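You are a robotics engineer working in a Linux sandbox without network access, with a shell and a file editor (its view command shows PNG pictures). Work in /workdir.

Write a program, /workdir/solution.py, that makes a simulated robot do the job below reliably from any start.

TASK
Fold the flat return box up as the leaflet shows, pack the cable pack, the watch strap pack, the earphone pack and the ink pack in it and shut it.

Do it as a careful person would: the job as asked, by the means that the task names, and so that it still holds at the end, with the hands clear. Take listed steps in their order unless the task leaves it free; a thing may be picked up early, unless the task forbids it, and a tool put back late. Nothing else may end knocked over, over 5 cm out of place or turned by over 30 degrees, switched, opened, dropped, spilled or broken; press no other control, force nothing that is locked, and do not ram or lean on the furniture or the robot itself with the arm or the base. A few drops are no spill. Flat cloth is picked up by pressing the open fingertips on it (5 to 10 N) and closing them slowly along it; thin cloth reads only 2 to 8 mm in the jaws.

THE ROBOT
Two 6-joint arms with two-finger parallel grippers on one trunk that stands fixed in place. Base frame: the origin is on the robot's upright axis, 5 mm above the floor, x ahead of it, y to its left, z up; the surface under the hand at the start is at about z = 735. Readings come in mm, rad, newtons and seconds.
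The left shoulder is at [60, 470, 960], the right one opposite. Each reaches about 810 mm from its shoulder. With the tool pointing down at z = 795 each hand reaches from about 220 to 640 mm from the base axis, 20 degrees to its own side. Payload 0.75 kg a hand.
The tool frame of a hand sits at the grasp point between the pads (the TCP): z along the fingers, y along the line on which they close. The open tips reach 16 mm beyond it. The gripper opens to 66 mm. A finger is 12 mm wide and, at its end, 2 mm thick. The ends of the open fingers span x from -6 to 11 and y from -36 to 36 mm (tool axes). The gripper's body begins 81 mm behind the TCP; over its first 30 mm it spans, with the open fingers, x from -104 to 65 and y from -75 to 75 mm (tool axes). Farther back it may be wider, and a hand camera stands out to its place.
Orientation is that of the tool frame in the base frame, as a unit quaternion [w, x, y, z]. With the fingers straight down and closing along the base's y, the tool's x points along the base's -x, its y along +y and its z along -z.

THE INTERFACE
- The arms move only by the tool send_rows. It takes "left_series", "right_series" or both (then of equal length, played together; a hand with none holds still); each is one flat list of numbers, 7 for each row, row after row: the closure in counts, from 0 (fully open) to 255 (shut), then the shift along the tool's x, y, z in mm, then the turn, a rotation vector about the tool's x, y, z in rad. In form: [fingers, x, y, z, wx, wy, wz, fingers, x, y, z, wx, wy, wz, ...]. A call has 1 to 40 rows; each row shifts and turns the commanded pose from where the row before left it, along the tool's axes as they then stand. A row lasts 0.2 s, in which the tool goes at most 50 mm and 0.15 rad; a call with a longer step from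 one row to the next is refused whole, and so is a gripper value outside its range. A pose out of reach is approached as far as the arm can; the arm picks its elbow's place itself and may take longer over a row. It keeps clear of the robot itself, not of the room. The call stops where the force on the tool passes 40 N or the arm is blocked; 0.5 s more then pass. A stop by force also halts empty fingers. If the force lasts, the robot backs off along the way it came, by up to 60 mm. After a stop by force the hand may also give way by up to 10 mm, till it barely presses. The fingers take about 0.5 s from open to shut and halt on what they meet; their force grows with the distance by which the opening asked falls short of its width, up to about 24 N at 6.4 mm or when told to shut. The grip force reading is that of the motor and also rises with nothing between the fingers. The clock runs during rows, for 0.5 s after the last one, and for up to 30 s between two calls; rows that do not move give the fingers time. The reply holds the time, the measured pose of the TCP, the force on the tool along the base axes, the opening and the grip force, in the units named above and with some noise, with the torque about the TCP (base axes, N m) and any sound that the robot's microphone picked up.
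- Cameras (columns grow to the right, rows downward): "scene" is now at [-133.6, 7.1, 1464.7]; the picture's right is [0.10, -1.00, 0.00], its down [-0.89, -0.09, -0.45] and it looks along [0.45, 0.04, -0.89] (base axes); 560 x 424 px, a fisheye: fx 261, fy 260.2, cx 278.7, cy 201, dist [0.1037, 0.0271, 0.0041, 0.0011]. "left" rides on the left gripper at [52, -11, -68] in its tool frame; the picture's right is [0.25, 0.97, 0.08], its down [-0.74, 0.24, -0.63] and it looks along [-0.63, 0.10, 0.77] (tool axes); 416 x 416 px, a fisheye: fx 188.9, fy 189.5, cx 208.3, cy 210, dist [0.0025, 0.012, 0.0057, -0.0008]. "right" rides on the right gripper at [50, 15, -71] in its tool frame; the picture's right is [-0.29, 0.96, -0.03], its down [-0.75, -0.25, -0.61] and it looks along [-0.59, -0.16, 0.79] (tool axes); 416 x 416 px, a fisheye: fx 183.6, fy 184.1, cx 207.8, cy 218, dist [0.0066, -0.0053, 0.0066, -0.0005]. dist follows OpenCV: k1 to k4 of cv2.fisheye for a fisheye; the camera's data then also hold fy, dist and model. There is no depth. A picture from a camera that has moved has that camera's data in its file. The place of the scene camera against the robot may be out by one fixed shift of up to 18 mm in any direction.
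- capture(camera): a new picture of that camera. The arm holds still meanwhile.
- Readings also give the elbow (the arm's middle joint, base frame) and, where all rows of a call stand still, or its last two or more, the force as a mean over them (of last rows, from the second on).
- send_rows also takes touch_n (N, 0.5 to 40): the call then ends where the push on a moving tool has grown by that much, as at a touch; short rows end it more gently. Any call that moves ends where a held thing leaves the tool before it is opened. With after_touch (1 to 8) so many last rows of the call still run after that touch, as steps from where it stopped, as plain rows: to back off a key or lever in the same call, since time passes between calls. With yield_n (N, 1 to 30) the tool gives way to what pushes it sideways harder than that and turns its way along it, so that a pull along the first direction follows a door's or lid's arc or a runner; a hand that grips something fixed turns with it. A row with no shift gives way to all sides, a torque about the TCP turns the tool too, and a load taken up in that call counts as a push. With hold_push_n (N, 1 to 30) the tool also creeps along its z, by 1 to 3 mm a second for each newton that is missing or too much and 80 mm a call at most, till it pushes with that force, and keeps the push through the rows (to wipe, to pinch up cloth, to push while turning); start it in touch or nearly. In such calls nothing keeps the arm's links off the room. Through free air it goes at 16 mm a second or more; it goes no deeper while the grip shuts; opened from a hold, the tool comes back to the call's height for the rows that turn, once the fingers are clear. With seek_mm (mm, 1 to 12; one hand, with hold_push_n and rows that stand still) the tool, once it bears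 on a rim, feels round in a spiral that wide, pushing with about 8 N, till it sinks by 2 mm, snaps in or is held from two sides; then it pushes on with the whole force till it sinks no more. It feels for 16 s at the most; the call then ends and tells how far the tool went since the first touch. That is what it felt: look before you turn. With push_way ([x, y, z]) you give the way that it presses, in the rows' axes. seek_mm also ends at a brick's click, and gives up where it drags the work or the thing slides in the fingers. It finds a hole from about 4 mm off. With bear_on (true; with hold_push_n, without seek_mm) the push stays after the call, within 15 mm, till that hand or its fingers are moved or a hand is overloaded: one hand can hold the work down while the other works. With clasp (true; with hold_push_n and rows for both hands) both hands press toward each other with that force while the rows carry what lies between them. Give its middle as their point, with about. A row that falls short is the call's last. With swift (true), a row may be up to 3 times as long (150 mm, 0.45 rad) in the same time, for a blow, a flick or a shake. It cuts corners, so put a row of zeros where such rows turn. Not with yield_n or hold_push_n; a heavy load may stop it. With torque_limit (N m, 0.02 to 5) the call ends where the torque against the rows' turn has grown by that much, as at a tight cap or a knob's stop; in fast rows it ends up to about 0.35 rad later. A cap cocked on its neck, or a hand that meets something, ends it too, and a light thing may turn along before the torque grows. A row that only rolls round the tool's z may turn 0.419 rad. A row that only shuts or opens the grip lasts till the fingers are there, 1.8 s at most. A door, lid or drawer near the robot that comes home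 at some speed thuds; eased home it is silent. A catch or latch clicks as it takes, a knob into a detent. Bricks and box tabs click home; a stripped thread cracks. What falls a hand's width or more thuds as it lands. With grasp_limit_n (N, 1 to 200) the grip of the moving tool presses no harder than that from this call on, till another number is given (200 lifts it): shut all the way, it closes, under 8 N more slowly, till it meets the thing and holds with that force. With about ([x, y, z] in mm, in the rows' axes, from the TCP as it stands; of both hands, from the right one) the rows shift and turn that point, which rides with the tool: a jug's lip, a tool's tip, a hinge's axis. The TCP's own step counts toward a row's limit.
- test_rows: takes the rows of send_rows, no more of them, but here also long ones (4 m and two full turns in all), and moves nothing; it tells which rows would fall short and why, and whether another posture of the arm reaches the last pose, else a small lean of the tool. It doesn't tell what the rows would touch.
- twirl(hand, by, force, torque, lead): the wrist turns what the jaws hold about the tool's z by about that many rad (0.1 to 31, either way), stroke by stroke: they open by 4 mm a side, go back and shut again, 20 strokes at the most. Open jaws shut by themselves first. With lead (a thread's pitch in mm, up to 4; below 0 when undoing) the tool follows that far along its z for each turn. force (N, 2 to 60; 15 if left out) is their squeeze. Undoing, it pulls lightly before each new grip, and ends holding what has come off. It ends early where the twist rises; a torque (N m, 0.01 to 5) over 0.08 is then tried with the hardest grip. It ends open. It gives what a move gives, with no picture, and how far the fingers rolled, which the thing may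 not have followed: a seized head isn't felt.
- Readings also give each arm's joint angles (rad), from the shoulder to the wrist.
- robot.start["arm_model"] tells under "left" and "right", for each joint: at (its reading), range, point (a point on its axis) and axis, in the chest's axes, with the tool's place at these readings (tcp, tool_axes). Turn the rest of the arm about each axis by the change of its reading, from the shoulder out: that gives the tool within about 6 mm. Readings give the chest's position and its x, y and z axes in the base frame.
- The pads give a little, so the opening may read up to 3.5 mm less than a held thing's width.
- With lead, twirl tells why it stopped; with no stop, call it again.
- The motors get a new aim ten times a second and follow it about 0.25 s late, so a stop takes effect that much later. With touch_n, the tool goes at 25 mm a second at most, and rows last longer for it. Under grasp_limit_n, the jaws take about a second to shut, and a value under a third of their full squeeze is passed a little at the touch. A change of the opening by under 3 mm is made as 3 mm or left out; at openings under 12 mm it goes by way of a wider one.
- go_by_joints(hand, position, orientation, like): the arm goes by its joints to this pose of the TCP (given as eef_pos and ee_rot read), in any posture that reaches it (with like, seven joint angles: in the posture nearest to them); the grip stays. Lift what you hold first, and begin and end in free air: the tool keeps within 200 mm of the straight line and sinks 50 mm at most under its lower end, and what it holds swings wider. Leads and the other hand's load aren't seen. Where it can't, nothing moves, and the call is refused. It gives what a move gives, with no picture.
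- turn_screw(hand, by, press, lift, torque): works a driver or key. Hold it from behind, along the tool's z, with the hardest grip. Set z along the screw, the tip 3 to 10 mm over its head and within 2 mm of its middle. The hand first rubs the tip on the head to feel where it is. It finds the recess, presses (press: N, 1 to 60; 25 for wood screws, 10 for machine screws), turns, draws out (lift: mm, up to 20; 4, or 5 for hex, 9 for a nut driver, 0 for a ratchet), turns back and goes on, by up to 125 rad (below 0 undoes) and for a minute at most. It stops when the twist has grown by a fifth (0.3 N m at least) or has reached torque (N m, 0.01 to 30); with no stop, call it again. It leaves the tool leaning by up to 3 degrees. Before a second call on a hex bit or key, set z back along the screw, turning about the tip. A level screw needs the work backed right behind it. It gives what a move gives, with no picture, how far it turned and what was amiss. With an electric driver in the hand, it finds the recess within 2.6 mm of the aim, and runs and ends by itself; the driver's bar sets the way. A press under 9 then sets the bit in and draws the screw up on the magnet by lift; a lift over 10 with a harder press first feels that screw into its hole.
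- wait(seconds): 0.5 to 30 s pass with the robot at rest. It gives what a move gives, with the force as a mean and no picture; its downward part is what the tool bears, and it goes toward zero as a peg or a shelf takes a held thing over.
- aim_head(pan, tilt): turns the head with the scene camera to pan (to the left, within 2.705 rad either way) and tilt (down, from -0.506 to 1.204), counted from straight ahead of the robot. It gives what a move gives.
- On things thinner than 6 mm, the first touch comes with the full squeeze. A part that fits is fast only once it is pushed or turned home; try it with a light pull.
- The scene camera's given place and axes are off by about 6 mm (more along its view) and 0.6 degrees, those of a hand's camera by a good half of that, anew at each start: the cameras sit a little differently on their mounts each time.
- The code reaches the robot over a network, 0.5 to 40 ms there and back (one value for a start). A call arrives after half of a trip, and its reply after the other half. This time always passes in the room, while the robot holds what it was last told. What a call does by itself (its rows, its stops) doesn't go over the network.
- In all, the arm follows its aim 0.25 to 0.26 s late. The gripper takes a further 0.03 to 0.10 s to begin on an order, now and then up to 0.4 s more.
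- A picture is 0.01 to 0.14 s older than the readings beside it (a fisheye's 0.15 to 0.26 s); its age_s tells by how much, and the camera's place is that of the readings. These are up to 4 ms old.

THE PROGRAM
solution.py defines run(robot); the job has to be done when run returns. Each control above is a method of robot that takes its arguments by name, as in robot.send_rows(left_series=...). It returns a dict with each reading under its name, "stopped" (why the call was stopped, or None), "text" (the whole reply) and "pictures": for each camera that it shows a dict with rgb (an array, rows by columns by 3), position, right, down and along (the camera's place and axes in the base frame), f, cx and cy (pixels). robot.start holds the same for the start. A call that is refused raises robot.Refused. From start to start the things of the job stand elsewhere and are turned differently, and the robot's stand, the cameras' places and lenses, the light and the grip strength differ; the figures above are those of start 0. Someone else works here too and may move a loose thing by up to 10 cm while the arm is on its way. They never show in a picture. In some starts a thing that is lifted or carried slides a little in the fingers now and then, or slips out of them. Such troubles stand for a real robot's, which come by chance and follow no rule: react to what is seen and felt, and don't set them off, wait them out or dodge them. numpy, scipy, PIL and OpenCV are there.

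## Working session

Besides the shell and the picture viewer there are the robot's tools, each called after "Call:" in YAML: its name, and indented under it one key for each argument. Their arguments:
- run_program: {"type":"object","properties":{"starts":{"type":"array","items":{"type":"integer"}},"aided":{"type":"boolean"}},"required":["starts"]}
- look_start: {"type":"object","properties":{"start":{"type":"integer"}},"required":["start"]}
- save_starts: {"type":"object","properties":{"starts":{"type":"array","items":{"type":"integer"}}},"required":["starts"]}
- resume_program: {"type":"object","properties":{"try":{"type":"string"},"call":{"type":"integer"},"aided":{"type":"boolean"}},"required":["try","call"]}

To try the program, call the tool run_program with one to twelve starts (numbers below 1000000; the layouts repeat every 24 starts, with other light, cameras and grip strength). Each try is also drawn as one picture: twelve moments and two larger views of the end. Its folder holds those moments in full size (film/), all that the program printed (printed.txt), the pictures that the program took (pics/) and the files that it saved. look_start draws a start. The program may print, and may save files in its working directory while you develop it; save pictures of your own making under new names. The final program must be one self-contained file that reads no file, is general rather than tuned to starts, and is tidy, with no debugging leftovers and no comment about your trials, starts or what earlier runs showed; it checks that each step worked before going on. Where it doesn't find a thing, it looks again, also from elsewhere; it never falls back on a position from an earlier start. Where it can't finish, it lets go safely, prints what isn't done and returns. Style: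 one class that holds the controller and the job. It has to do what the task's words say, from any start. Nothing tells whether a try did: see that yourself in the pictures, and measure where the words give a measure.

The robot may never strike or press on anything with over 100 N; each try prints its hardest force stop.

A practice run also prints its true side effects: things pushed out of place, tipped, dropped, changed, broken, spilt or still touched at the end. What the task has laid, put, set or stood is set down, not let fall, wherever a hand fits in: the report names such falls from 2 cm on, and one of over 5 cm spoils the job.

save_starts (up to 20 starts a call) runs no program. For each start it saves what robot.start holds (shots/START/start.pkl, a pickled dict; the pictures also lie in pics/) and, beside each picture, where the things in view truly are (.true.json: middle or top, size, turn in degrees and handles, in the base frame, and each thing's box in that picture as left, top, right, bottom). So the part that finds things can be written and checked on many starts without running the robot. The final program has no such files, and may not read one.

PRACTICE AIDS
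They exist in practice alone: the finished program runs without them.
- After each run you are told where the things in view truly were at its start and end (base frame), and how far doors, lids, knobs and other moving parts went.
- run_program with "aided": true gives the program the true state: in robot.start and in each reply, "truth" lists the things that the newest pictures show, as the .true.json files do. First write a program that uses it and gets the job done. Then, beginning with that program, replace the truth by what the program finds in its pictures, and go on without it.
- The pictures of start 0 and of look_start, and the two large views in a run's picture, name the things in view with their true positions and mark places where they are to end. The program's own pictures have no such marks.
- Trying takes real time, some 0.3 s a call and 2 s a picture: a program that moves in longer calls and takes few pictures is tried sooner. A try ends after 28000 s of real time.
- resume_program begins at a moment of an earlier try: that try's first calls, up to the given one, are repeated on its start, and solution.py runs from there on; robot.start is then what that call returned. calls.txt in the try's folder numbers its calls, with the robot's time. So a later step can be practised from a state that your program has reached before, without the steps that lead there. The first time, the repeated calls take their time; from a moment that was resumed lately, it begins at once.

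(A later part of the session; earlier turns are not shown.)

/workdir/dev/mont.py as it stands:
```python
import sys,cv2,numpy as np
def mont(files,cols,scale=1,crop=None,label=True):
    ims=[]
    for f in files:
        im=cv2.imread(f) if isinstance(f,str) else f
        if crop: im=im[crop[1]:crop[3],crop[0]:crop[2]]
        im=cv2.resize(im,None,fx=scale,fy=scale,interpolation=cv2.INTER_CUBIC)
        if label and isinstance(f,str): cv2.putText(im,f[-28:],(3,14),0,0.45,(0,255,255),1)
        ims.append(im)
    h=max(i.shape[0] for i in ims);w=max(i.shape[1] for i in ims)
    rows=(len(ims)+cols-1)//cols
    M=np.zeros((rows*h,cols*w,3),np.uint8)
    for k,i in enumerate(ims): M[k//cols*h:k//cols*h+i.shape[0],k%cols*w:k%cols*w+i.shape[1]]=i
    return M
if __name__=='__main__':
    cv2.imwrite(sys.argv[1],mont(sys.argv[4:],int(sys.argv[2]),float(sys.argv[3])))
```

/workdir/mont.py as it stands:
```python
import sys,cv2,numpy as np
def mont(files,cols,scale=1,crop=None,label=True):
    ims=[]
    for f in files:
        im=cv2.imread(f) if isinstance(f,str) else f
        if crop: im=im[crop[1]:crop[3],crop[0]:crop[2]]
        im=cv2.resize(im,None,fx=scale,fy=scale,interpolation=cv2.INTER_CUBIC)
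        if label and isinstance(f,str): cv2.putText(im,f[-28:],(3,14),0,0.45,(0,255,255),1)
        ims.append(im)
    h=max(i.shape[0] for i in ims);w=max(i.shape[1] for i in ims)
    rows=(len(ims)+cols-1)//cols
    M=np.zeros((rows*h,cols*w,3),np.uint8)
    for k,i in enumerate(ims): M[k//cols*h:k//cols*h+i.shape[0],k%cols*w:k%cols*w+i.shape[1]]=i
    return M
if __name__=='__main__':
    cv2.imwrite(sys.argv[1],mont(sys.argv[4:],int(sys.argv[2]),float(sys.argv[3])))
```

```bash
cd /workdir; cat dev/ex.py; cat solution.py; cat last.sh
```

```text
from rb import *
sind=lambda a:np.sin(np.radians(a)); cosd=lambda a:np.cos(np.radians(a))
UP=V(0,0,1)
def G(gap): return float(np.clip(255*(1-gap/66),0,255))
class X(C):
    def loc(s): s.o,s.B=s.box()
    def W(s,*p): return s.o+s.B@V(*p)
    def ori(s,y,lean=(0,0)):
        """tool with closing axis y (box frame), body leaning by lean (deg, box x,y)"""
        l=V(*lean); a=np.linalg.norm(l); z=-V(*(l/max(a,1e-9)*sind(a)),cosd(a))
        return s.B@tool(z,V(*y,0) if len(y)==2 else y)
    def at(s,p,R,gap=0,f=0):
        """pose with the tip of finger f (+1,-1, 0 middle) at box point p"""
        return (s.W(*p)-R@V(0,f*gap/2,16),R,G(gap))
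    def solve(s,h,p,R):
        a=s.arm[h]; best=None
        sg=1 if h=='right' else -1
        az=sg*np.arctan2(p[1]-a.pt[0][1],p[0]-a.pt[0][0])
        for r in(-2,0,2):
            q,e=s.ik(h,p,R,V(az,.7,1.2,0,1.,r))
            sc=e+.01*abs(q[3])
            if best is None or sc<best[0]: best=(sc,q)
        return best[1],best[0]
    def fly(s,h,goal,up=None):
        """lift, go by joints, come down"""
        p,R,g=goal; p0,R0=s.goal[h]; z=max(p[2],p0[2],s.o[2]+(up or 100)); P=s.path(h,[(V(p0[0],p0[1],z),R0,None)],25)
        q0,_=s.ik(h,P[-1][0],R0,s.qd[h]); q1,e=s.solve(h,V(p[0],p[1],z),R)
        if e>1: s.say('fly unreachable',h,e,q1)
        n=int(np.ceil(np.abs(q1-q0).max()/.07))+1
        for i in range(1,n+1):
            pp,RR=true_pose(s.arm[h],q0+(q1-q0)*i/n,s.cal[h]); pp[2]=max(pp[2],z); P.append((pp,RR,g))
        P+=s.line(P[-1],goal,15); s.play({h:P})
    def go(s,h,pts,step=8,tag=None,wait=0):
        P=s.path(h,pts,step); s.play({h:P+[P[-1]]*wait})
        if tag: s.tell(tag,h)
    def hold(s,h,xy,R,gap=0,push=13):
        s.fly(h,s.at((*xy,12),R,gap)); s.settle(h,1.2)
        p,R,g=s.at((*xy,3),R,gap); rad=unit((p-s.arm[h].pt[0])*V(1,1,0))
        s.go(h,[(p,R,g),(p-UP*push-rad*push*.25,R,g)],4,'hold'); s.loc()
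    def lift(s,h,dz=90):
        p,R=s.pose(h); s.go(h,[(p+UP*5,s.goal[h][1],None)],5); s.go(h,[(p+UP*dz,s.goal[h][1],None)],25)
    def park(s,h):
        sg=1 if h=='left' else -1; p=V(330,sg*330 if h=='right' else 200,1000); s.fly(h,(p,DOWN,s.g[h]))
    def flick(s,h,hinge,out,L,R,f,push=12,to=60):
        hinge=V(*hinge,0); out=V(*out,0); P=lambda r,z:s.at(hinge+out*r+UP*z,R,66,f)
        s.fly(h,P(L+5,5)); s.settle(h)
        s.go(h,[P(L+4,-.5)],3,'dn'); 
        if s.err(h)[2]>1: s.go(h,[P(L+4,-2)],3,'dn')
        s.go(h,[P(L,0),P(L-push,0)],3,'in')
        s.play({h:[P((L-push)*cosd(a),2+(L-push*.5)*sind(a)) for a in np.arange(10,to+1,10)]}); s.tell('flick',h)
        s.go(h,[P((L+6)*cosd(to),2+(L+6)*sind(to))],8,'rel')
    def anchor(s,h):
        s.cmd[h]=s.read(h); s.qd[h]=s.q(h); s.goal[h]=s.pose(h)

    K=V(70,320,227,25,130,10)
    def rows(s,h,path):
        out=[]; s.__dict__.setdefault('F',{k:V(0,0,0) for k in H})
        for p,R,g,*F in path:
            F=F[0] if F else V(0,0,0); s.F[h]=F
            q,e=s.ik(h,p,R,s.qd[h])
            assert e<5,('unreachable',h,p,round(e,1),q)
            if np.abs(q-s.qd[h]).max()>.3: s.say('fast',h,q,s.qd[h])
            J=s.arm[h].jac(q)[2]; tau=J[:3].T@F/1000
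            s.dir[h]=np.clip(s.dir[h]+(q-s.qd[h])/0.001,-1,1); s.qd[h]=q; s.goal[h]=(p,R); s.g[h]=g
            u=(s.dir[h]+1)/2; Gv=grav(s.arm[h],q)-tau; s.qc=q+tau/s.K+(s.lead[h][0]-V(2.5,max(9.5,2.8*Gv[1]),9.5,5,3,3.5)/1000)*(1-u)+(s.lead[h][1]+V(2.5,9.5,9.5,5,3,3.5)/1000)*u
            pc,Rc=s.arm[h].fk(s.qc); p0,R0=s.cmd[h]; out.append([g,*(R0.T@(pc-p0)),*logR(R0.T@Rc)]); s.cmd[h]=(pc,Rc)
        return out
    def push(s,h,pts,F,step=8,tag=None,wait=0):
        P=s.path(h,pts,step); P=[(*p,V(*F)) for p in P+[P[-1]]*wait]; s.play({h:P})
        if tag: s.tell(tag,h)
    def tip(s,h,f=0):
        p,R=s.pose(h); return s.B.T@(p+R@V(0,f*s.last[h+'_finger_gap']/2,16)-s.o)
    def toward(s,h,xy,lean):
        d=s.B.T@(s.arm[h].pt[0]-s.W(*xy,0)); return unit(d[:2])*lean
    def hold(s,h,xy,lean=35,f=20,z=2.5):
        l=s.toward(h,xy,lean) if np.isscalar(lean) else V(*lean); y=l
        R=min((s.ori(y,l),s.ori(-y,l)),key=lambda R:abs(s.solve(h,*s.at((*xy,z),R)[:2])[0][5]))
        s.fly(h,s.at((*xy,z+10),R)); s.settle(h,1.5,2)
        P=s.path(h,[s.at((*xy,z),R)],4); s.play({h:P+[(*P[-1],-UP*f*k) for k in(.3,.6,1)]}); s.tell('hold',h); s.loc()
    def lift(s,h,dz=90):
        p,R=s.goal[h]; s.play({h:[(p,R,s.g[h]),(p+UP*4,R,s.g[h])]+s.path(h,[(p+UP*dz,R,None)],25)})
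    def side(s,h,p,out,lean=(0,0)):
        return min((1,-1),key=lambda f:abs(s.solve(h,*s.at(p,s.ori(f*out,lean))[:2])[0][5]))
    def flick(s,h,hinge,out,L,to=64,pre=16,lean=(0,0),f=None):
        hinge=V(*hinge,0); out=V(*out,0); f=f or s.side(h,hinge,out); R=s.ori(f*out,out[:2]*6+lean); P=lambda r,z:s.at(hinge+out*r+UP*z,R,66,f)
        s.fly(h,P(L+4,6)); s.settle(h,1,2)
        s.push(h,[P(L+4,-.5)],-UP*3,3,'dn'); z=s.tip(h,f)[2]; s.say('   tip',s.tip(h,f)); o=s.B@out
        s.play({h:[P(L+3,z+.5),P(L,z+.5),(*P(L,z+.5),-o*4),(*P(L,z+.5),-o*6),(*P(L,z),-o*6-UP*5)]}); s.tell('in',h); s.say('   tip',s.tip(h,f))
        rad=lambda a:o*cosd(a)+UP*sind(a)
        s.play({h:[(*P(L,z),-o*pre*.7),(*P(L,z),-o*pre)]+[(*P(L*cosd(a),z+L*sind(a)),-rad(a)*pre*min(1,1.4-a/60)+3*rad(a+90)) for a in np.arange(8,to+1,8)]}); s.tell('flick',h); s.say('   tip',s.tip(h,f))
        s.go(h,[P((L+3)*cosd(to-10),(L+3)*sind(to-10)),P(L+6,25)],8,'rel'); s.loc()
        return f
    def sweep(s,h,hinge,out,pts,f,tag='sweep',lean=(0,0),gap=66):
        hinge=V(*hinge,0); out=V(*out,0)
        s.go(h,[s.at(hinge+out*r+UP*z,s.ori(f*out,out[:2]*t+lean),gap,f) for r,z,t in pts],6,tag); s.say('   tip',s.tip(h,f))
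def arc(r,angs,t): return [(r*cosd(a),1.5+r*sind(a),t) for a in angs]
class Y(X):
    def park(s,h):
        sg=1 if h=='left' else -1; p=V(350,-400 if h=='right' else 220,940); s.fly(h,(p,DOWN,s.g[h]))
    def carry(s,h,p,out,lean,sites):
        out=V(*out,0); f=s.side(h,p,out,out[:2]*lean); R=s.ori(f*out,out[:2]*lean); s.fly(h,s.at(p,R,30)); s.move(h,*s.goal[h],255,wait=2); s.tell('grip',h)
        p,R=s.goal[h]; pl=s.B.T@(p-s.o)+UP*2; Rl=s.B.T@R
        s.go(h,[(V(x,y,s.o[2])+Rz(a)@pl,Rz(a)@Rl,None) for x,y,a in sites],15,'carry')
        s.move(h,*s.goal[h],G(30),wait=1); s.lift(h); s.loc()
    def now(s,k): return s.truth()[k]['now']
    def ear(s,h,sx,sy,sig,shut=9,r=34):
        u=V(sx*cosd(sig),0,sind(sig)); n=V(-sx*sind(sig),0,cosd(sig)); root=V(sx*86.5,sy*65.6,1.5)+u*25
        out=V(sx,0,0); lean=out[:2]*(90-sig); f=s.side(h,root,out,lean); R=s.ori(f*out,lean)
        def P(e,gap,rr=r,dz=0): return s.at(root+rr*(cosd(e)*V(0,sy,0)+sind(e)*n)+u*dz,R,gap,-f)
        s.fly(h,P(-35,50,dz=35)); s.go(h,[P(-35,50)]+[P(e,50) for e in range(-20,125,20)],8,'swing'); s.pic(h)
        mid=root-V(0,sy*r*.85,0)
        for gap in (30,20,13,shut): s.go(h,[s.at(mid-n*1.5,R,gap,f)],5,f'pinch{gap}')
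        s.pic(h)
        s.go(h,[s.at(mid-n*6,R,40,f)]+[P(e,50) for e in (120,100,80,60,45)]+[P(45,50,dz=60)],8,'back'); s.loc()
    def ear(s,h,sx,sy,sig,to=162,r=40,depth=13):
        u=V(sx*cosd(sig),0,sind(sig)); n=V(-sx*sind(sig),0,cosd(sig)); root=V(sx*86.5,sy*65.6,1.5)+u*(43-depth)
        def P(e,gap,f,dz=0):
            d=cosd(e)*V(0,sy,0)+sind(e)*n; R=s.B@tool(-u,f*np.cross(u,d)); return (*s.at(root+r*d+u*dz,R)[:2],G(gap))
        f=min((1,-1),key=lambda f:abs(s.solve(h,*P(to/2,0,f)[:2])[0][5]))
        s.fly(h,P(0,40,f,30)); s.settle(h,1,2); s.go(h,[P(0,40,f)]); s.go(h,[P(0,0,f)],wait=2,tag='grip')
        s.go(h,[P(e,0,f) for e in np.linspace(0,90,7)],tag='90'); s.go(h,[P(e,0,f) for e in np.linspace(90,to,6)],tag='end'); s.call('wait',seconds=5)
        s.go(h,[P(e,0,f) for e in np.linspace(to,90,6)],tag='90'); s.go(h,[P(90,30,f)],wait=1); s.go(h,[P(90,30,f,70)],20,'up'); s.loc()
    def flick(s,h,hinge,out,L,to=64,pre=16,lean=(0,0),f=None,spiral=0,roll=0,da=8):
        hinge=V(*hinge,0); out=V(*out,0); f=f or s.side(h,hinge,out); P=lambda r,z,t=6:s.at(hinge+out*r+UP*z,s.ori(f*out,out[:2]*t+lean),66,f)
        s.fly(h,P(L+4,6)); s.settle(h,1,2)
        s.push(h,[P(L+4,-.5)],-UP*2,3,'dn'); z=s.tip(h,f)[2]; s.say('   tip',s.tip(h,f)); o=s.B@out
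        s.play({h:[P(L+3,z+.5),P(L,z+.5),(*P(L,z+.5),-o*4),(*P(L,z+.5),-o*6),(*P(L,z),-o*6-UP*5)]}); s.tell('in',h); s.say('   tip',s.tip(h,f))
        L=(s.tip(h,f)-hinge)@out
        rad=lambda a:o*cosd(a)+UP*sind(a)
        s.play({h:[(*P(L,z),-o*pre*.7),(*P(L,z),-o*pre)]+[(*P((L-spiral*a/to)*cosd(a),z+(L-spiral*a/to)*sind(a),6+roll*a/to),-rad(a)*pre*min(1,1.4-a/60)+3*rad(a+90)) for a in np.arange(da,to+1,da)]}); s.tell('flick',h); s.say('   tip',s.tip(h,f))
        return f
    def joints(s,h):
        q=s.q(h); J=s.arm[h].jac(q)[2]; tau=J[:3].T@V(*s.last[h+'_contact_force'])/1000+J[3:].T@V(*s.last[h+'_wrist_torque'])
        qc,_=s.arm[h].ik(*s.cmd[h],q); s.say('   dq',((qc-q)*1000).round(0),'tau',(-tau).round(2),'qd-q',((s.qd[h]-q)*1000).round(0),'dir',s.dir[h].round(0),'G',grav(s.arm[h],q)[1:3].round(1))
    def chain(s,t,h,f):
        T=s.truth(); g=lambda k:T.get(k,{}).get('now',np.nan); a=np.array([g(k) for k in('front wall','wall top','inner wall')]); b=T.get('',{})
        s.say(s.n,t,s.tip(h,f).round(1),'chain',a,'sides',g('left side'),g('right side'),'ears',g('left front ear'),g('right front ear'),b.get('centre'),b.get('yaw'),b.get('tilt'),(s.B.T@s.last[h+'_contact_force']).round(0),s.last[h+'_finger_gap'])
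class Z(Y):
    def rep(c,tag,h,f,name):
        p,R=c.pose(h); g=c.last[h+'_finger_gap']; T=c.truth(); b=T.get('',{})
        c.say(c.n,tag,c.tip(h,f).round(1),'gap',g,c.last[h+'_finger_force'],'F',(c.B.T@c.last[h+'_contact_force']).round(0),[T.get(k,{}).get('now') for k in name.split(',')],b.get('centre'),b.get('yaw'),b.get('tilt'))
    def pinch(c,h,name,hinge,out,L,N=26,sq=6,to=48,a=9,steps=((2,5,9,13,18,24),(28,32,36),(40,44,48),(54,))):
        hinge=V(*hinge,0); out=V(*out,0); f=c.side(h,hinge,out); gap=L+a; R=lambda t:c.ori(f*out,out[:2]*t)
        PB=lambda r,z,t: c.at(hinge+out*r+UP*z,R(t),gap,f)
        c.fly(h,PB(L+4,6,6)); c.settle(h,1,2); c.go(h,[PB(L+4,.3,6),PB(L-3,.3,6)],3); c.rep('in',h,f,name)
        sh=(c.tip(h,f)-hinge)@out-L; c.o=c.o+c.B@out*sh
        A=c.tip(h,-f); A[2]=3; t0=np.degrees(2.3/gap)
        PA=lambda t,n,g,ask: (*c.at(A,R(t),g,-f)[:2],G(ask),-UP*n-c.B@out*n*.22)
        c.play({h:[PA(4,0,gap,gap),PA(t0,3,gap,gap),PA(t0,8,gap,gap),PA(t0,14,gap,gap)]}); c.rep('press',h,f,name)
        A[2]=c.tip(h,-f)[2]
        c.play({h:[PA(t0,N,gap,gap),PA(t0,N,gap-1,gap-sq)]}); c.rep('close',h,f,name); ask=gap-sq
        if c.last[h+'_finger_gap']-ask<3.4: ask-=3; c.play({h:[PA(t0,N,gap-3,ask)]}); c.rep('close',h,f,name)
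        A[:2]=c.tip(h,-f)[:2]; a=c.last[h+'_finger_gap']-L
        def S(sig,n=N,more=0):
            e=V(a+L*cosd(sig),L*sind(sig)-2.3); g=np.linalg.norm(e)+more; return PA(-np.degrees(np.arctan2(e[1],e[0])),n,g,g if more else ask)
        for A_ in steps:
            A_=[x for x in A_ if x<=to]
            if A_: c.play({h:[S(x) for x in A_]}); c.rep(A_[-1],h,f,name)
        c.play({h:[S(to-7,22),S(to-14,18),S(to-21,14),S(to-26,10),S(to-26,6,4),S(to-26,0,4)]}); c.rep('open',h,f,name)
        return f
    def roll(c,h,name,hinge,out,L,f,s0=27,t=40,site=None,to=141,flat=176):
        hinge=V(*hinge,1.5); out=V(*out,0); R=lambda t:c.ori(f*out,out[:2]*t); u=lambda a:out*cosd(a)+UP*sind(a)
        edge=hinge+L*u(s0)+1.5*u(s0-90); d=min(22,(edge[2]-2)/cosd(t)); r=L-d
        tipB=edge-d*u(90-t); p,RR=c.goal[h]
        c.go(h,[(p+UP*8,RR,None),c.at(edge+UP*10+out*12,R(0),40,f),c.at(edge+out*8,R(t),22,f),c.at(tipB+out*10+UP*2,R(t),22,f)],8); c.rep('near',h,f,name); c.settle(h,1,2)
        c.go(h,[c.at(tipB+out*4,R(t),22,f),c.at(tipB-out*9,R(t),22,f)],4); c.rep('under',h,f,name)
        c.go(h,[(*c.goal[h],255)],wait=1); c.rep('shut',h,f,name); c.pic(h)
        c.o=c.o+c.B@out*((c.tip(h)+d*u(90-t)-edge)@out)
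        P=lambda a,dz=0:c.at(hinge+r*u(a)+UP*dz,R(90-a))
        c.go(h,[P(90-t)],5); c.rep('grip',h,f,name)
        c.push(h,[P(a) for a in np.linspace(90-t,90,4)],-UP*2); c.rep('90',h,f,name); r=c.tip(h)[2]-1.5
        if site:
            c.go(h,[P(90,2)]); c.o=V(site[0],site[1],c.o[2]); c.B=Rz(site[2]); c.go(h,[P(90,2)],15); c.rep('site',h,f,name)
        c.go(h,[P(a) for a in np.linspace(90,to,6)]); c.rep('to',h,f,name); c.mark()
        if flat:
            c.o=c.o+c.B@out*((c.tip(h)-hinge-r*u(to))@out)*0
            Q=lambda a,t,g:c.at(hinge+r*u(a)+1.5*u(a-90),R(t),g,f); g=L-r+9
            c.go(h,[Q(to+2,90-to+6,7),Q(to+6,-32,12),Q(to+12,-15,g),Q(to+18,0,g)],4); c.rep('pivot',h,f,name)
            c.go(h,[Q(168,8,g),Q(flat,14,g)],3); c.rep('flat',h,f,name); c.push(h,[Q(flat,14,g)],-UP*14); c.rep('flat',h,f,name); c.pic(h)
            c.go(h,[Q(a,10,g) for a in(165,150,130,110,95,85)],6); p,RR=c.goal[h]; c.go(h,[(p+UP*70,RR,None)],20); c.rep('end',h,f,name)
        c.pic(h); c.loc()
    def crimp(c,h,name,hinge,out,L,f,s0,s1,a,d1=None,N=20,sq=2.5,z0=3,pic=False,press=0):
        hinge=V(*hinge,0); out=V(*out,0); R=lambda t:c.ori(f*out,out[:2]*t); u=lambda a:V(cosd(a),sind(a))
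        A=hinge-out*a+UP*3; E=lambda s,r=L:V(a,-1.5)+r*u(s)+1.5*u(s-90)
        d0=E(s0)[1] if d1 is None else d1
        def geo(s):
            e=E(s); D=np.linalg.norm(e); t=np.degrees(np.arctan2(e[1],e[0])-np.arcsin(min(1,d0/D))); g=np.sqrt(max(D*D-d0*d0,0))
            b=E(s,L-d0); tb=np.degrees(np.arctan2(b[1],b[0]))
            return (t,g) if s<90+tb else (tb,np.linalg.norm(b))
        PA=lambda t,n,g,ask,dz=0: (*c.at(A+UP*dz,R(-t),g,-f)[:2],G(ask),-UP*n)
        S=lambda s,n=N,q=sq:PA(geo(s)[0],n,geo(s)[1],geo(s)[1]-q)
        t,g=geo(s0); g0=min(66,g+6); c.say('crimp',[(s,*np.round(geo(s))) for s in np.linspace(s0,s1,6)])
        p,RR=c.goal[h]; c.go(h,[(p+UP*3,RR,None),PA(t,0,g0,g0,4)[:3]],6); c.settle(h,1.5,1)
        c.play({h:[PA(t,0,g0,g0),PA(t,5,g0,g0),PA(t,12,g0,g0),PA(t,N,g0,g0)]}); c.rep('press',h,-f,name)
        ss=np.linspace(s0,s1,int((s1-s0)/6)+1)
        for part in np.array_split(ss,3): c.play({h:[S(s) for s in part]}); c.rep('%d'%part[-1],h,-f,name)
        if press: t,g=geo(s1); c.play({h:[PA(t-press,N,g,g)]*2}); c.rep('flat',h,f,name)
        if s1>136: c.call('wait',seconds=12)
        if pic: c.pic(h)
        rest=.62*s1-5 if s1>100 else .55*s1-5; ss=np.linspace(s1,rest,int((s1-rest)/8)+1); t,g=geo(rest); g0=min(66,g+5)
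        c.play({h:[S(s,N*.8,1) for s in ss[1:]]+[PA(t,8,g0,g0),PA(t,0,g0,g0)]}); c.rep('back',h,-f,name)
    def crimp(c,h,name,hinge,out,L,f,s0,s1,a=None,cap=38,N=20,sq=2.5,pic=False,press=0):
        hinge=V(*hinge,0); out=V(*out,0); R=lambda t:c.ori(f*out,out[:2]*t); u=lambda a:V(cosd(a),sind(a))
        a=min(a or 99,63-L*cosd(s0)-1.5*sind(s0))
        A=hinge-out*a+UP*3; E=lambda s,r=L:V(a,-1.5)+r*u(s)+1.5*u(s-90)
        d0=E(s0)[1]
        def geo(s):
            e=E(s); t=np.degrees(np.arctan2(e[1],e[0])-np.arcsin(min(1,d0/np.linalg.norm(e))))
            b=E(s,.6*L); tb=np.degrees(np.arctan2(b[1],b[0]))
            t=min(cap,max(t,(s-s0)*.6),tb if s>100 else 99) if s0>55 else (t if s<=110 else np.interp(s,(110,160),(geo(110)[0],46)))
            return t,(e@u(t) if s<90+t else e@u(s-90)/sind(s-t))
        PA=lambda t,n,g,ask,dz=0: (*c.at(A+UP*dz,R(-t),g,-f)[:2],G(ask),-UP*n)
        S=lambda s,n=N,q=sq:PA(geo(s)[0],n,geo(s)[1],geo(s)[1]-q)
        t,g=geo(s0); g0=min(66,g+6); c.say('crimp',np.array([(s,*geo(s)) for s in np.linspace(s0,s1,7)]).round().tolist())
        p,RR=c.goal[h]; c.go(h,[(p+UP*3,RR,None),PA(t,0,g0,g0,4)[:3]],6); c.settle(h,1.5,1)
        c.play({h:[PA(t,0,g0,g0),PA(t,5,g0,g0),PA(t,12,g0,g0),PA(t,N,g0,g0)]}); c.rep('press',h,-f,name)
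        ss=np.linspace(s0,s1,int((s1-s0)/6)+1)
        for part in np.array_split(ss,3): c.play({h:[S(s) for s in part]}); c.rep('%d'%part[-1],h,-f,name)
        if press: t,g=geo(s1); c.play({h:[PA(t-press,N,g,g)]*2}); c.rep('flat',h,f,name)
        if s1>136: c.call('wait',seconds=12)
        if pic: c.pic(h)
        rest=.62*s1-5 if s1>100 else .55*s1-5; ss=np.linspace(s1,rest,int((s1-rest)/8)+1); t,g=geo(rest); g0=min(66,g+5)
        c.play({h:[S(s,N*.8,1) for s in ss[1:]]+[PA(t,8,g0,g0),PA(t,0,g0,g0)]}); c.rep('back',h,-f,name)
    def fold(c,h,name,hinge,out,L,to=165,press=0):
        a=(h,name,hinge,out,L)
        for k in range(3):
            f=c.pinch(*a); c.pic(h); c.pic('scene'); c.loc()
            if c.now(name)>15: break
        assert c.now(name)>15
        c.crimp(*a,f,20,86); c.loc(); c.crimp(*a,f,43,135); c.loc()
        if to>135: c.crimp(*a,f,76,to,L+4,press=press); c.loc()
        c.lift(h); c.pic(h); c.mark()
FW='front wall,wall top,inner wall,left side,right side,left front ear,right front ear'
def chainpt(phi,th,r,n=0):
    """point on the inner wall, r from its hinge, n toward its inner face"""
    u=lambda a:V(0,-cosd(a),sind(a)); return V(0,-69,1.5)+45.2*u(phi)+6.5*u((phi+th)/2)+r*u(th)+n*u(th+90)
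def chain3(phi,top,th,r,n=0):
    u=lambda a:V(0,-cosd(a),sind(a)); return V(0,-69,1.5)+45.2*u(phi)+6.5*u(phi+top)+r*u(th)+n*u(th+90)
def front1(c,h='right'):
    a=(h,FW,(0,-117.5),(0,-1),46.5)
    for k in range(3):
        f=c.pinch(*a,to=40); c.pic(h); c.loc()
        if c.now('inner wall')+c.now('wall top')>10: break
    out=V(0,-1,0); R=lambda t:c.ori(f*out,out[:2]*t); B=lambda y,z,t,g=22:c.at((0,y,z),R(t),g,f)
    p,RR=c.goal[h]; c.go(h,[(p+UP*8,RR,G(60)),B(-174,26,0,40),B(-170,15,40),B(-162,5,45)]); c.settle(h,1,2)
    c.go(h,[B(-162,3,45),B(-146,3,45)],4); c.rep('under',h,f,FW)
    c.go(h,[B(-144,15,52),B(-142,25,62),B(-108,25,62)],5); c.rep('deep',h,f,FW); c.mark()
    c.go(h,[B(-108,27,62,6),B(-108,27,62,0)],wait=1); c.rep('shut',h,f,FW)
    u=lambda a:out*cosd(a)+UP*sind(a); P=lambda a:c.at(V(0,-69,1.5)+38*u(a),R(90-a))
    c.push(h,[P(a) for a in (40,50)],-UP*3,6); c.rep(50,h,0,FW); A=c.tip(h,-f); c.mark()
    T=lambda t,g:c.at(A,R(40-t),g,-f)
    for A_ in((10,20,30,40),(50,60,70)): c.push(h,[T(t,3+7*sind(t)) for t in A_],c.B@u(-40)*3,6); c.rep(A_[-1],h,-f,FW)
    c.call('wait',seconds=3); c.mark()
    c.go(h,[T(40,10),T(35,20)]); p,RR=c.goal[h]; c.go(h,[(p-RR[:,2]*70,RR,None)],15); c.rep('out',h,-f,FW); c.mark()
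def front2(c,h='right',ph=87,r0=28):
    out=V(0,-1,0); f=np.sign((c.B.T@c.goal[h][1][:,1])@out); R=lambda t:c.ori(f*out,out[:2]*t)
    def S(phi,top,th,w=None,r=r0,n=None):
        p=chain3(phi,top,th,r,n or (-2.5 if th<170 else -1.5)); return c.at(p,R(np.clip(115-th,0,45)),p[1]+70.5+w if w is not None else np.clip((th-90)*.6,0,46),-f)
    c.go(h,[S(37,14,67,r=80,n=-8),S(22,18,52,r=62,n=-8)],15); c.settle(h,1,2); c.go(h,[S(22,18,52,n=-8)]); c.rep('at',h,-f,FW)
    for P in([(25,18,58),(40,16,76),(50,20,90),(60,22,104),(70,25,120),(78,28,135),(ph-4,32,150)],[(ph-2,40,165),(ph,47,180,12)],[(ph,55,195,10),(ph,62,210,7)],[(ph,68,222,4),(88,75,235,1)],[(89,80,247,-1)],[(90,85,258,-3)],[(90,90,270,-4)]):
        c.go(h,[S(*p) for p in P],4); c.rep(P[-1],h,-f,FW); c.mark()
        if c.last['stopped']: return
    c.go(h,[(*c.goal[h],255)],wait=1); c.rep('shut',h,-f,FW); c.pic(h); c.mark()
    c.go(h,[(*c.goal[h],G(30))],wait=1); c.rep('open',h,-f,FW); c.mark()
def latch(c,h='right',x0=-25,z0=22,Fo=9):
    out=V(0,-1,0); f=np.sign((c.B.T@c.goal[h][1][:,1])@out); R0=c.B.T@c.ori(f*out); t0=c.tip(h,-f); y0=t0[1]+.5
    def P(psi,tilt,lean,g,x,z,Fo=Fo,Fd=0):
        R=Rx(-lean)@Rz(psi)@Rx(-tilt)@R0; p=V(x,y0+6*abs(R[1,0]),z)
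        return (*c.at(p,c.B@R,g,-f),c.B@out*Fo-UP*Fd)
    c.play({h:[P(0,25*k,0,9+57*k,t0[0],t0[2]+(z0+4-t0[2])*k,4) for k in np.linspace(0,1,10)]}); c.rep('open',h,-f,FW)
    c.play({h:[P(77*k,25+5*k,10*k,66,t0[0],z0+4,4) for k in np.linspace(0,1,14)]}); c.rep('turn',h,-f,FW); c.say(c.tip(h,f)); c.pic(h)
    Q=lambda z,Fd,Fo=Fo:P(77,30,10,66,t0[0],z,Fo,Fd)
    c.play({h:[Q(z0+4,0),Q(z0+3,0)]}); c.rep('push',h,-f,FW); c.mark()
    for z,F in((z0,0),(z0-2,8),(z0-3,16),(z0-3,24),(z0-3,30)):
        c.play({h:[Q(z,F)]*2}); c.rep(F,h,f,FW)
    c.pic(h); c.play({h:[Q(z0-3,15,3),Q(z0-3,0,0),Q(z0+3,0,0)]}); c.rep('off',h,f,FW)
    p,R=c.goal[h]; c.go(h,[(p-c.B@out*20,R,None),(p-c.B@out*20+UP*60,R,None)]); c.rep('away',h,f,FW); c.pic(h); c.mark()
def bring(c,h,sites,dz=2):
    p,R=c.pose(h); pl=c.B.T@(p-c.o); Rl=c.B.T@R
    P=[(V(x,y,c.o[2]+dz)+Rz(a)@pl,Rz(a)@Rl,None) for x,y,a in sites]; c.go(h,P+[(P[-1][0]-UP*dz,P[-1][1],None)],15); c.pic(h); c.loc()
BK='back wall,lid,lid flap,left lid wing,right lid wing,left back ear,right back ear,wall top'
EX=V(1,0,0)
def lidframe(beta): return V(0,cosd(beta),sind(beta)),V(0,-sind(beta),cosd(beta))
def backwall(c,h='right',to=82):
    f=c.side(h,(0,-65.7,14),V(0,1,0)); R0=c.B.T@c.ori((0,f)); Hh=V(0,69,1.5)
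    P=lambda a,g=0:(*c.at(Hh+Rx(-a)@(V(0,-65.7,14)-Hh),c.B@Rx(-a)@R0)[:2],G(g))
    c.fly(h,P(0,36)); c.go(h,[P(0)],wait=1); c.rep('grip',h,0,BK)
    for A in((10,20,30),(40,50,60),(70,to)): c.push(h,[P(a) for a in A],-UP*2,12); c.rep(A[-1],h,0,BK); c.say(c.q(h))
    c.call('wait',seconds=8); c.pic('scene'); c.rep('top',h,0,BK)
    c.go(h,[P(a) for a in np.linspace(to,0,9)],14); c.go(h,[P(0,30)],wait=1); c.lift(h); c.pic('scene'); c.loc(); c.rep('done',h,0,BK)
def wing(c,h,sx,beta,to=118,gam=12):
    u,n=lidframe(beta); Hh=V(sx*82.2,69,1.5)+u*(208-69); d=lambda e:sx*EX*cosd(e)+n*sind(e)
    def P(e,g,f,back=0):
        z=u*cosd(gam)+d(e)*sind(gam); return (*c.at(Hh+25*d(e)+z*back,c.B@tool(-z,f*d(e+90)))[:2],G(g))
    f=min((1,-1),key=lambda f:abs(c.solve(h,*P(to/2,0,f)[:2])[0][5]))
    c.fly(h,P(0,46,f,45),180); c.go(h,[P(0,46,f)],15); c.settle(h,1.5,1); c.go(h,[P(0,0,f)],wait=1); c.rep('grip',h,0,BK)
    for A in(np.linspace(0,60,4),np.linspace(60,to,4)): c.go(h,[P(e,0,f) for e in A]); c.rep(A[-1],h,0,BK)
    c.call('wait',seconds=4); c.go(h,[P(e,0,f) for e in np.linspace(to,66,4)]); c.go(h,[P(66,24,f)],wait=1); c.go(h,[P(66,24,f,85)],20); c.rep('up',h,0,BK); c.pic(h); c.loc(); c.mark()
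def wing2(c,h,sx,beta,a=22,r=30):
    u,n=lidframe(beta); Hh=V(sx*82.2,69,1.5)+u*(205-69); u2=lambda e:V(cosd(e),sind(e)); to3=lambda v:sx*EX*v[0]+n*v[1]
    def P(e,f,back=0,out=0,ask=None):
        t=45
        for _ in range(5): A=V(-a,-1.5-6*cosd(t)); D=r*u2(e)-1.5*u2(e+90)-6*u2(t+90)-A; t=min(90,np.degrees(np.arctan2(D[1],D[0])))
        g=np.linalg.norm(D); return (*c.at(Hh+to3(A)+u*back-n*out,c.B@tool(-u,f*to3(u2(t))),g,-f)[:2],G(g if ask is None else ask))
    f=min((1,-1),key=lambda f:abs(c.solve(h,*P(110,f)[:2])[0][5]))
    c.fly(h,P(30,f,85,8),190); c.go(h,[P(30,f,0,8)],15); c.settle(h,1.5,1); c.rep('in',h,-f,BK); c.pic(h)
    for A in((45,60,75,90),(105,120,135),(150,165,175)): c.go(h,[P(e,f,out=-5) for e in A],5); c.rep(A[-1],h,-f,BK)
    c.go(h,[P(175,f,out=-5,ask=0)],wait=1); c.rep('shut',h,-f,BK)
    c.go(h,[P(e,f) for e in(160,140,120,100,80,60)]+[P(50,f,0,8)],6); c.go(h,[P(50,f,90,8)],20); c.pic(h); c.rep('out',h,-f,BK); c.loc(); c.mark()
def flap(c,h,beta,b1=25,to=125):
    def P(e,g,f,back=0):
        b=beta+(b1-beta)*max(0,e-70)/(to-70); d,m=lidframe(b+e); return (*c.at(V(0,69,1.5)+173*lidframe(b)[0]+(20+back)*d,c.B@tool(-d,f*m))[:2],G(g))
    f=min((1,-1),key=lambda f:abs(c.solve(h,*P(to/2,0,f)[:2])[0][5]))
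    c.fly(h,P(0,50,f,35),190); c.go(h,[P(0,50,f)],15); c.settle(h,1.5,1); c.go(h,[P(0,0,f)],wait=1); c.rep('grip',h,0,BK)
    for A in(np.linspace(0,70,5),np.linspace(70,to,5)): c.go(h,[P(e,0,f) for e in A]); c.rep(A[-1],h,0,BK)
    c.call('wait',seconds=4); c.go(h,[P(e,0,f) for e in np.linspace(to,70,5)]); c.go(h,[P(70,30,f)],wait=1); c.go(h,[P(70,30,f,50)],20); c.rep('up',h,0,BK); c.pic(h); c.loc(); c.mark()
def flap2(c,h,beta,r=27):
    u,n=lidframe(beta); Hh=V(0,69,1.5)+173*u; f=np.sign((c.B.T@c.goal[h][1][:,0])@EX)*np.sign(tool(-u,n)[0,0]); R=c.B@tool(-u,f*n)
    def P(e,w,back=0,ask=None):
        p=r*V(cosd(e),sind(e))+1.5*V(sind(e),-cosd(e)); g=p[1]+1.5+w; return (*c.at(Hh+u*(p[0]+back)+n*p[1],R,g,f)[:2],G(g if ask is None else ask))
    c.fly(h,P(65,16,25),190); c.settle(h,1.5,1); c.rep('at',h,f,BK)
    for A in(((65,16),(80,16),(95,16),(110,14)),((120,6),(135,0),(150,0),(165,0),(175,0))): c.go(h,[P(*a) for a in A],4); c.rep(A[-1],h,f,BK)
    c.go(h,[P(175,0,ask=0)],wait=1); c.call('wait',seconds=3); c.rep('shut',h,f,BK); c.mark()
    c.go(h,[P(e,6) for e in(160,140,120,100,80)]+[P(80,8,50)],8); c.pic(h); c.rep('out',h,f,BK); c.loc(); c.mark()
def lidpt(b,l,r,n=0): u,m=lidframe(b+l); return V(0,69,1.5)+45.2*lidframe(b)[0]+r*u+n*m
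def flap2(c,h,beta,r=27):
    u,n=lidframe(beta); f=np.sign((c.B.T@c.goal[h][1][:,0])@EX)*np.sign(tool(-u,n)[0,0])
    def P(e,w,back=0,ask=None,b=beta,l=0):
        u,n=lidframe(b+l); p=r*V(cosd(e),sind(e))+1.5*V(sind(e),-cosd(e)); g=p[1]+1.5+w
        return (*c.at(lidpt(b,l,127.8+p[0]+back,p[1]),c.B@tool(-u,f*n),g,f)[:2],G(g if ask is None else ask))
    c.fly(h,P(65,16,25),190); c.settle(h,1.5,1); c.rep('at',h,f,BK)
    for A in(((65,16),(80,16),(95,16),(110,14)),((120,6),(135,0),(150,0),(160,0))): c.go(h,[P(*a) for a in A],4); c.rep(A[-1],h,f,BK)
    c.go(h,[(*c.goal[h],255)],wait=1); c.go(h,[P(175,0,ask=0)]); c.rep('shut',h,f,BK); c.mark()
    c.lift('left'); c.park('left')
    for A in(((55,0),(70,0),(88,0)),((90,15),(90,30),(90,45))): c.push(h,[P(175,0,0,0,*a) for a in A],-UP*3); c.rep(A[-1],h,f,BK)
    c.call('wait',seconds=6); c.mark()
    c.go(h,[P(175,0,0,0,*a) for a in((70,35),(52,25))]); c.rep('back',h,f,BK)
    c.go(h,[P(e,6,b=52,l=25) for e in(160,140,120,100,80)]+[P(80,8,50,b=52,l=25)],8); c.pic(h); c.rep('out',h,f,BK); c.loc(); c.mark()
def shut(c,h,b0=52,l0=25):
    f=c.side(h,(0,0,100),V(0,1,0))
    def P(b,l,t,d=18,fw=0): R=c.ori((0,f),(0,-t)); return c.at(lidpt(b,l,127.8-d,-4-d*max(0,sind(t+27-(b+l-90))))-V(0,fw,0),R)
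    c.fly(h,P(b0-8,l0,10),220)
    for A in(((b0,l0,15),(70,32,25),(90,42,30)),((90,55,25,18,3),(90,65,20,18,3)),((90,78,10,18,3),),((90,86,0,18,3),),((90,91,0,18,3),)):
        c.go(h,[P(*a) for a in A],6); c.pic('scene'); c.rep(A[-1],h,0,BK); c.mark()
    for F in(8,16,25): c.push(h,[P(90,92,0,18,3)],-UP*F,wait=1); c.rep(F,h,0,BK)
    c.call('wait',seconds=8); c.mark(); c.lift(h,120); c.pic('scene'); c.rep('off',h,0,BK)
def jump(c,h,p,R):
    q,e=c.solve(h,p,R); pp,RR=c.arm[h].fk(q); x,y,z,w=Rot.from_matrix(RR).as_quat()
    c.call('go_by_joints',hand=h,position=pp.tolist(),orientation=[w,x,y,z],like=np.insert(q,2,0).tolist()); c.anchor(h); c.say('jump',c.q(h)-q,c.last['stopped'],c.last['time_s'])
def shut(c,h,b0=39):
    f=np.sign((c.B.T@c.goal[h][1][:,0])@EX)*np.sign(tool(-UP,V(0,-1,0))[0,0])
    def P(b,l,t=None,g=4.5,fw=0,up=0):
        u,n=lidframe(b+l if t is None else 90+t)
        return (*c.at(lidpt(b,l,101,-1.5)+V(0,-fw,up),c.B@tool(-u,f*n),g,-f)[:2],G(g if g>5 else 0))
    for A in([P(b0+5,0,fw=3,up=3),P(65,0,fw=8,up=6),P(90,0,fw=12,up=6)],[P(90,15,fw=14,up=6),P(90,30,fw=16,up=6),P(90,45,fw=18,up=5)],[P(90,57,fw=20,up=4)],
             [P(90,57,57,25,20,2),P(90,58,45,45,21),P(90,61,30,60,23),P(90,65,15,66,25)],[P(90,78,8,66,28)],[P(90,86,4,66,30)],[P(90,91,0,66,31)]):
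        c.go(h,A,6); c.pic('scene'); c.rep('',h,-f,BK); c.mark()
    for F in(8,16,25): c.push(h,[A[-1]],-UP*F,wait=1); c.rep(F,h,-f,BK)
    c.call('wait',seconds=8); c.mark(); c.lift(h,120); c.pic('scene'); c.rep('off',h,0,BK)
def shut(c,h,b0=42,l0=33):
    f=c.side(h,(0,70,40),V(0,1,0),(0,35))
    def P(b,t,g,n=0): u,m=lidframe(b); return c.at(V(0,69,1.5)+38*u-(1.5+n)*m,c.ori((0,f),(0,t)),g,f)
    def Q(l,g=66): 
        A=V(0,70.5,39.5); r=np.linspace(0,80,161); D=np.array([lidpt(90,l,x,-1.5)-A for x in r]); d=D[np.argmin(abs(np.linalg.norm(D,axis=1)-g))]
        return P(90,np.degrees(np.arctan2(d[2],-d[1])),g,-2)
    c.fly(h,P(b0,56,0,22),200); c.settle(h,1.5,1)
    for A in([P(b0,56,0,4),P(60,56,0,4),P(75,56,0,2),P(90,56,0,0)],[Q(l0+3,20),Q(l0+5,45),Q(l0+5)],[Q(55)],[Q(70)],[Q(80)],[Q(91)]):
        c.go(h,A,6); c.pic('scene'); c.rep('',h,f,BK); c.mark()
    for F in(8,16): c.push(h,[A[-1]],-UP*F,wait=1); c.rep(F,h,-f,BK)
    c.call('wait',seconds=8); c.mark(); c.lift(h,120); c.pic('scene'); c.rep('off',h,0,BK)
import sys; sys.path.insert(0,'/workdir/dev')
from ex import *
def run(robot):
    c=Z(robot,state=('070_start4',370)); h='right'; L='left'; c.n+=2; c.tell=lambda *a:0; c.pic('scene'); c.loc()
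    l=V(-20,-52); R=min((c.ori(l,l),c.ori(-l,l)),key=lambda R:R[0,0]); c.say(c.solve(L,*c.at((0,-73,38),R)[:2]))
    p=c.at((0,-85,38),R)[0]; jump(c,L,p+UP*60,R); c.go(L,[c.at((0,-85,38),R),c.at((0,-72,38),R)]); c.say(c.q(L)); c.mark()
    shut(c,h)
#!/bin/bash
d=$(ls -dt /workdir/runs/*/ | head -1); echo $d; sed 's/\.0\b//g; s/None/-/g; s/\([0-9]\)\.\([] ]\)/\1\2/g; s/,//g' $d/out.txt | tr -s ' '; python3 /workdir/mont.py /workdir/v/a.png ${1:-4} ${2:-1.1} $d/p0*.png 2>/dev/null
```

```bash
cd /workdir; ls runs/073_start4 runs/073_start4/film; cat runs/073_start4/out.txt | cut -c1-220; cat mont.py
```

```text
runs/073_start4:
calls.txt
film
film.png
out.txt
p0373_scene.png
p0379_scene.png
p0381_scene.png
p0383_scene.png
p0385_scene.png
p0387_scene.png
p0389_scene.png
p0394_scene.png
pics
printed.txt
solution.py
state_375.pkl
state_379.pkl
state_381.pkl
state_383.pkl
state_385.pkl
state_387.pkl
state_389.pkl
state_392.pkl

runs/073_start4/film:
00_719s.png
01_754s.png
02_768s.png
03_768s.png
04_770s.png
05_771s.png
06_772s.png
07_773s.png
08_774s.png
09_774s.png
10_787s.png
11_787s.png
(array([ 0.92,  0.83,  1.59,  1.6 ,  0.67, -0.6 ]), np.float64(0.015975234298783236))
jump [-0.    0.01  0.02 -0.01  0.    0.01] None 756.1
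[ 0.91  0.85  1.58  1.59  0.65 -0.6 ]
MARK 375
379  [-0.6 71.3 39.8] gap 0.0 25.5 F [ 1.  0. -2.] [32.7, 22.1, 105.9, 86.2, 86.3, 89.1, 89.2, None] [307.0, -99.0, 784.0] -170.0 39
MARK 379
381  [ 1.1 68.4 38.1] gap 65.8 0.0 F [-3. -1. -3.] [32.9, 19.7, None, None, None, 89.0, 89.2, 76.7] [308.0, -92.0, 783.0] -171.0 39
MARK 381
383  [ 0.7 67.4 37.4] gap 65.8 0.1 F [ 0. -0. -3.] [35.5, 22.9, None, None, None, 89.0, 89.2, 76.7] [309.0, -91.0, 780.0] -171.0 38
MARK 383
385  [ 1.8 67.6 37.7] gap 65.8 0.0 F [ 0.  0. -3.] [35.7, 22.9, None, None, None, 89.0, 89.2, 76.7] [309.0, -91.0, 780.0] -171.0 38
MARK 385
387  [ 1.9 69.4 37.8] gap 65.8 0.1 F [ 3.  2. -0.] [35.9, 22.9, None, None, None, 89.0, 89.2, 76.7] [309.0, -91.0, 780.0] -171.0 38
MARK 387
389  [ 2.9 70.5 37.5] gap 65.8 0.1 F [3. 1. 1.] [36.1, 22.9, None, None, None, 89.0, 89.2, 76.7] [309.0, -91.0, 779.0] -171.0 38
MARK 389
390 8 [ 4.6  7.9 38.8] gap 65.8 0.1 F [3. 2. 1.] [36.2, 22.9, None, None, None, 89.0, 89.2, 76.7] [309.0, -91.0, 779.0] -171.0 38
391 16 [ 5.8  9.  34.7] gap 65.8 0.0 F [-0.  0.  2.] [36.2, 22.9, None, None, None, 89.0, 89.2, 76.7] [309.0, -91.0, 779.0] -171.0 38
MARK 392
394 off [  0.4  35.5 157.6] gap 65.8 0.1 F [ 1.  0. -3.] [36.5, None, None, None, None, 89.0, 89.2, 76.7] [309.0, -91.0, 779.0] -171.0 38
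import sys,cv2,numpy as np
def mont(files,cols,scale=1,crop=None,label=True):
    ims=[]
    for f in files:
        im=cv2.imread(f) if isinstance(f,str) else f
        if crop: im=im[crop[1]:crop[3],crop[0]:crop[2]]
        im=cv2.resize(im,None,fx=scale,fy=scale,interpolation=cv2.INTER_CUBIC)
        if label and isinstance(f,str): cv2.putText(im,f[-28:],(3,14),0,0.45,(0,255,255),1)
        ims.append(im)
    h=max(i.shape[0] for i in ims);w=max(i.shape[1] for i in ims)
    rows=(len(ims)+cols-1)//cols
    M=np.zeros((rows*h,cols*w,3),np.uint8)
    for k,i in enumerate(ims): M[k//cols*h:k//cols*h+i.shape[0],k%cols*w:k%cols*w+i.shape[1]]=i
    return M
if __name__=='__main__':
    cv2.imwrite(sys.argv[1],mont(sys.argv[4:],int(sys.argv[2]),float(sys.argv[3])))
```

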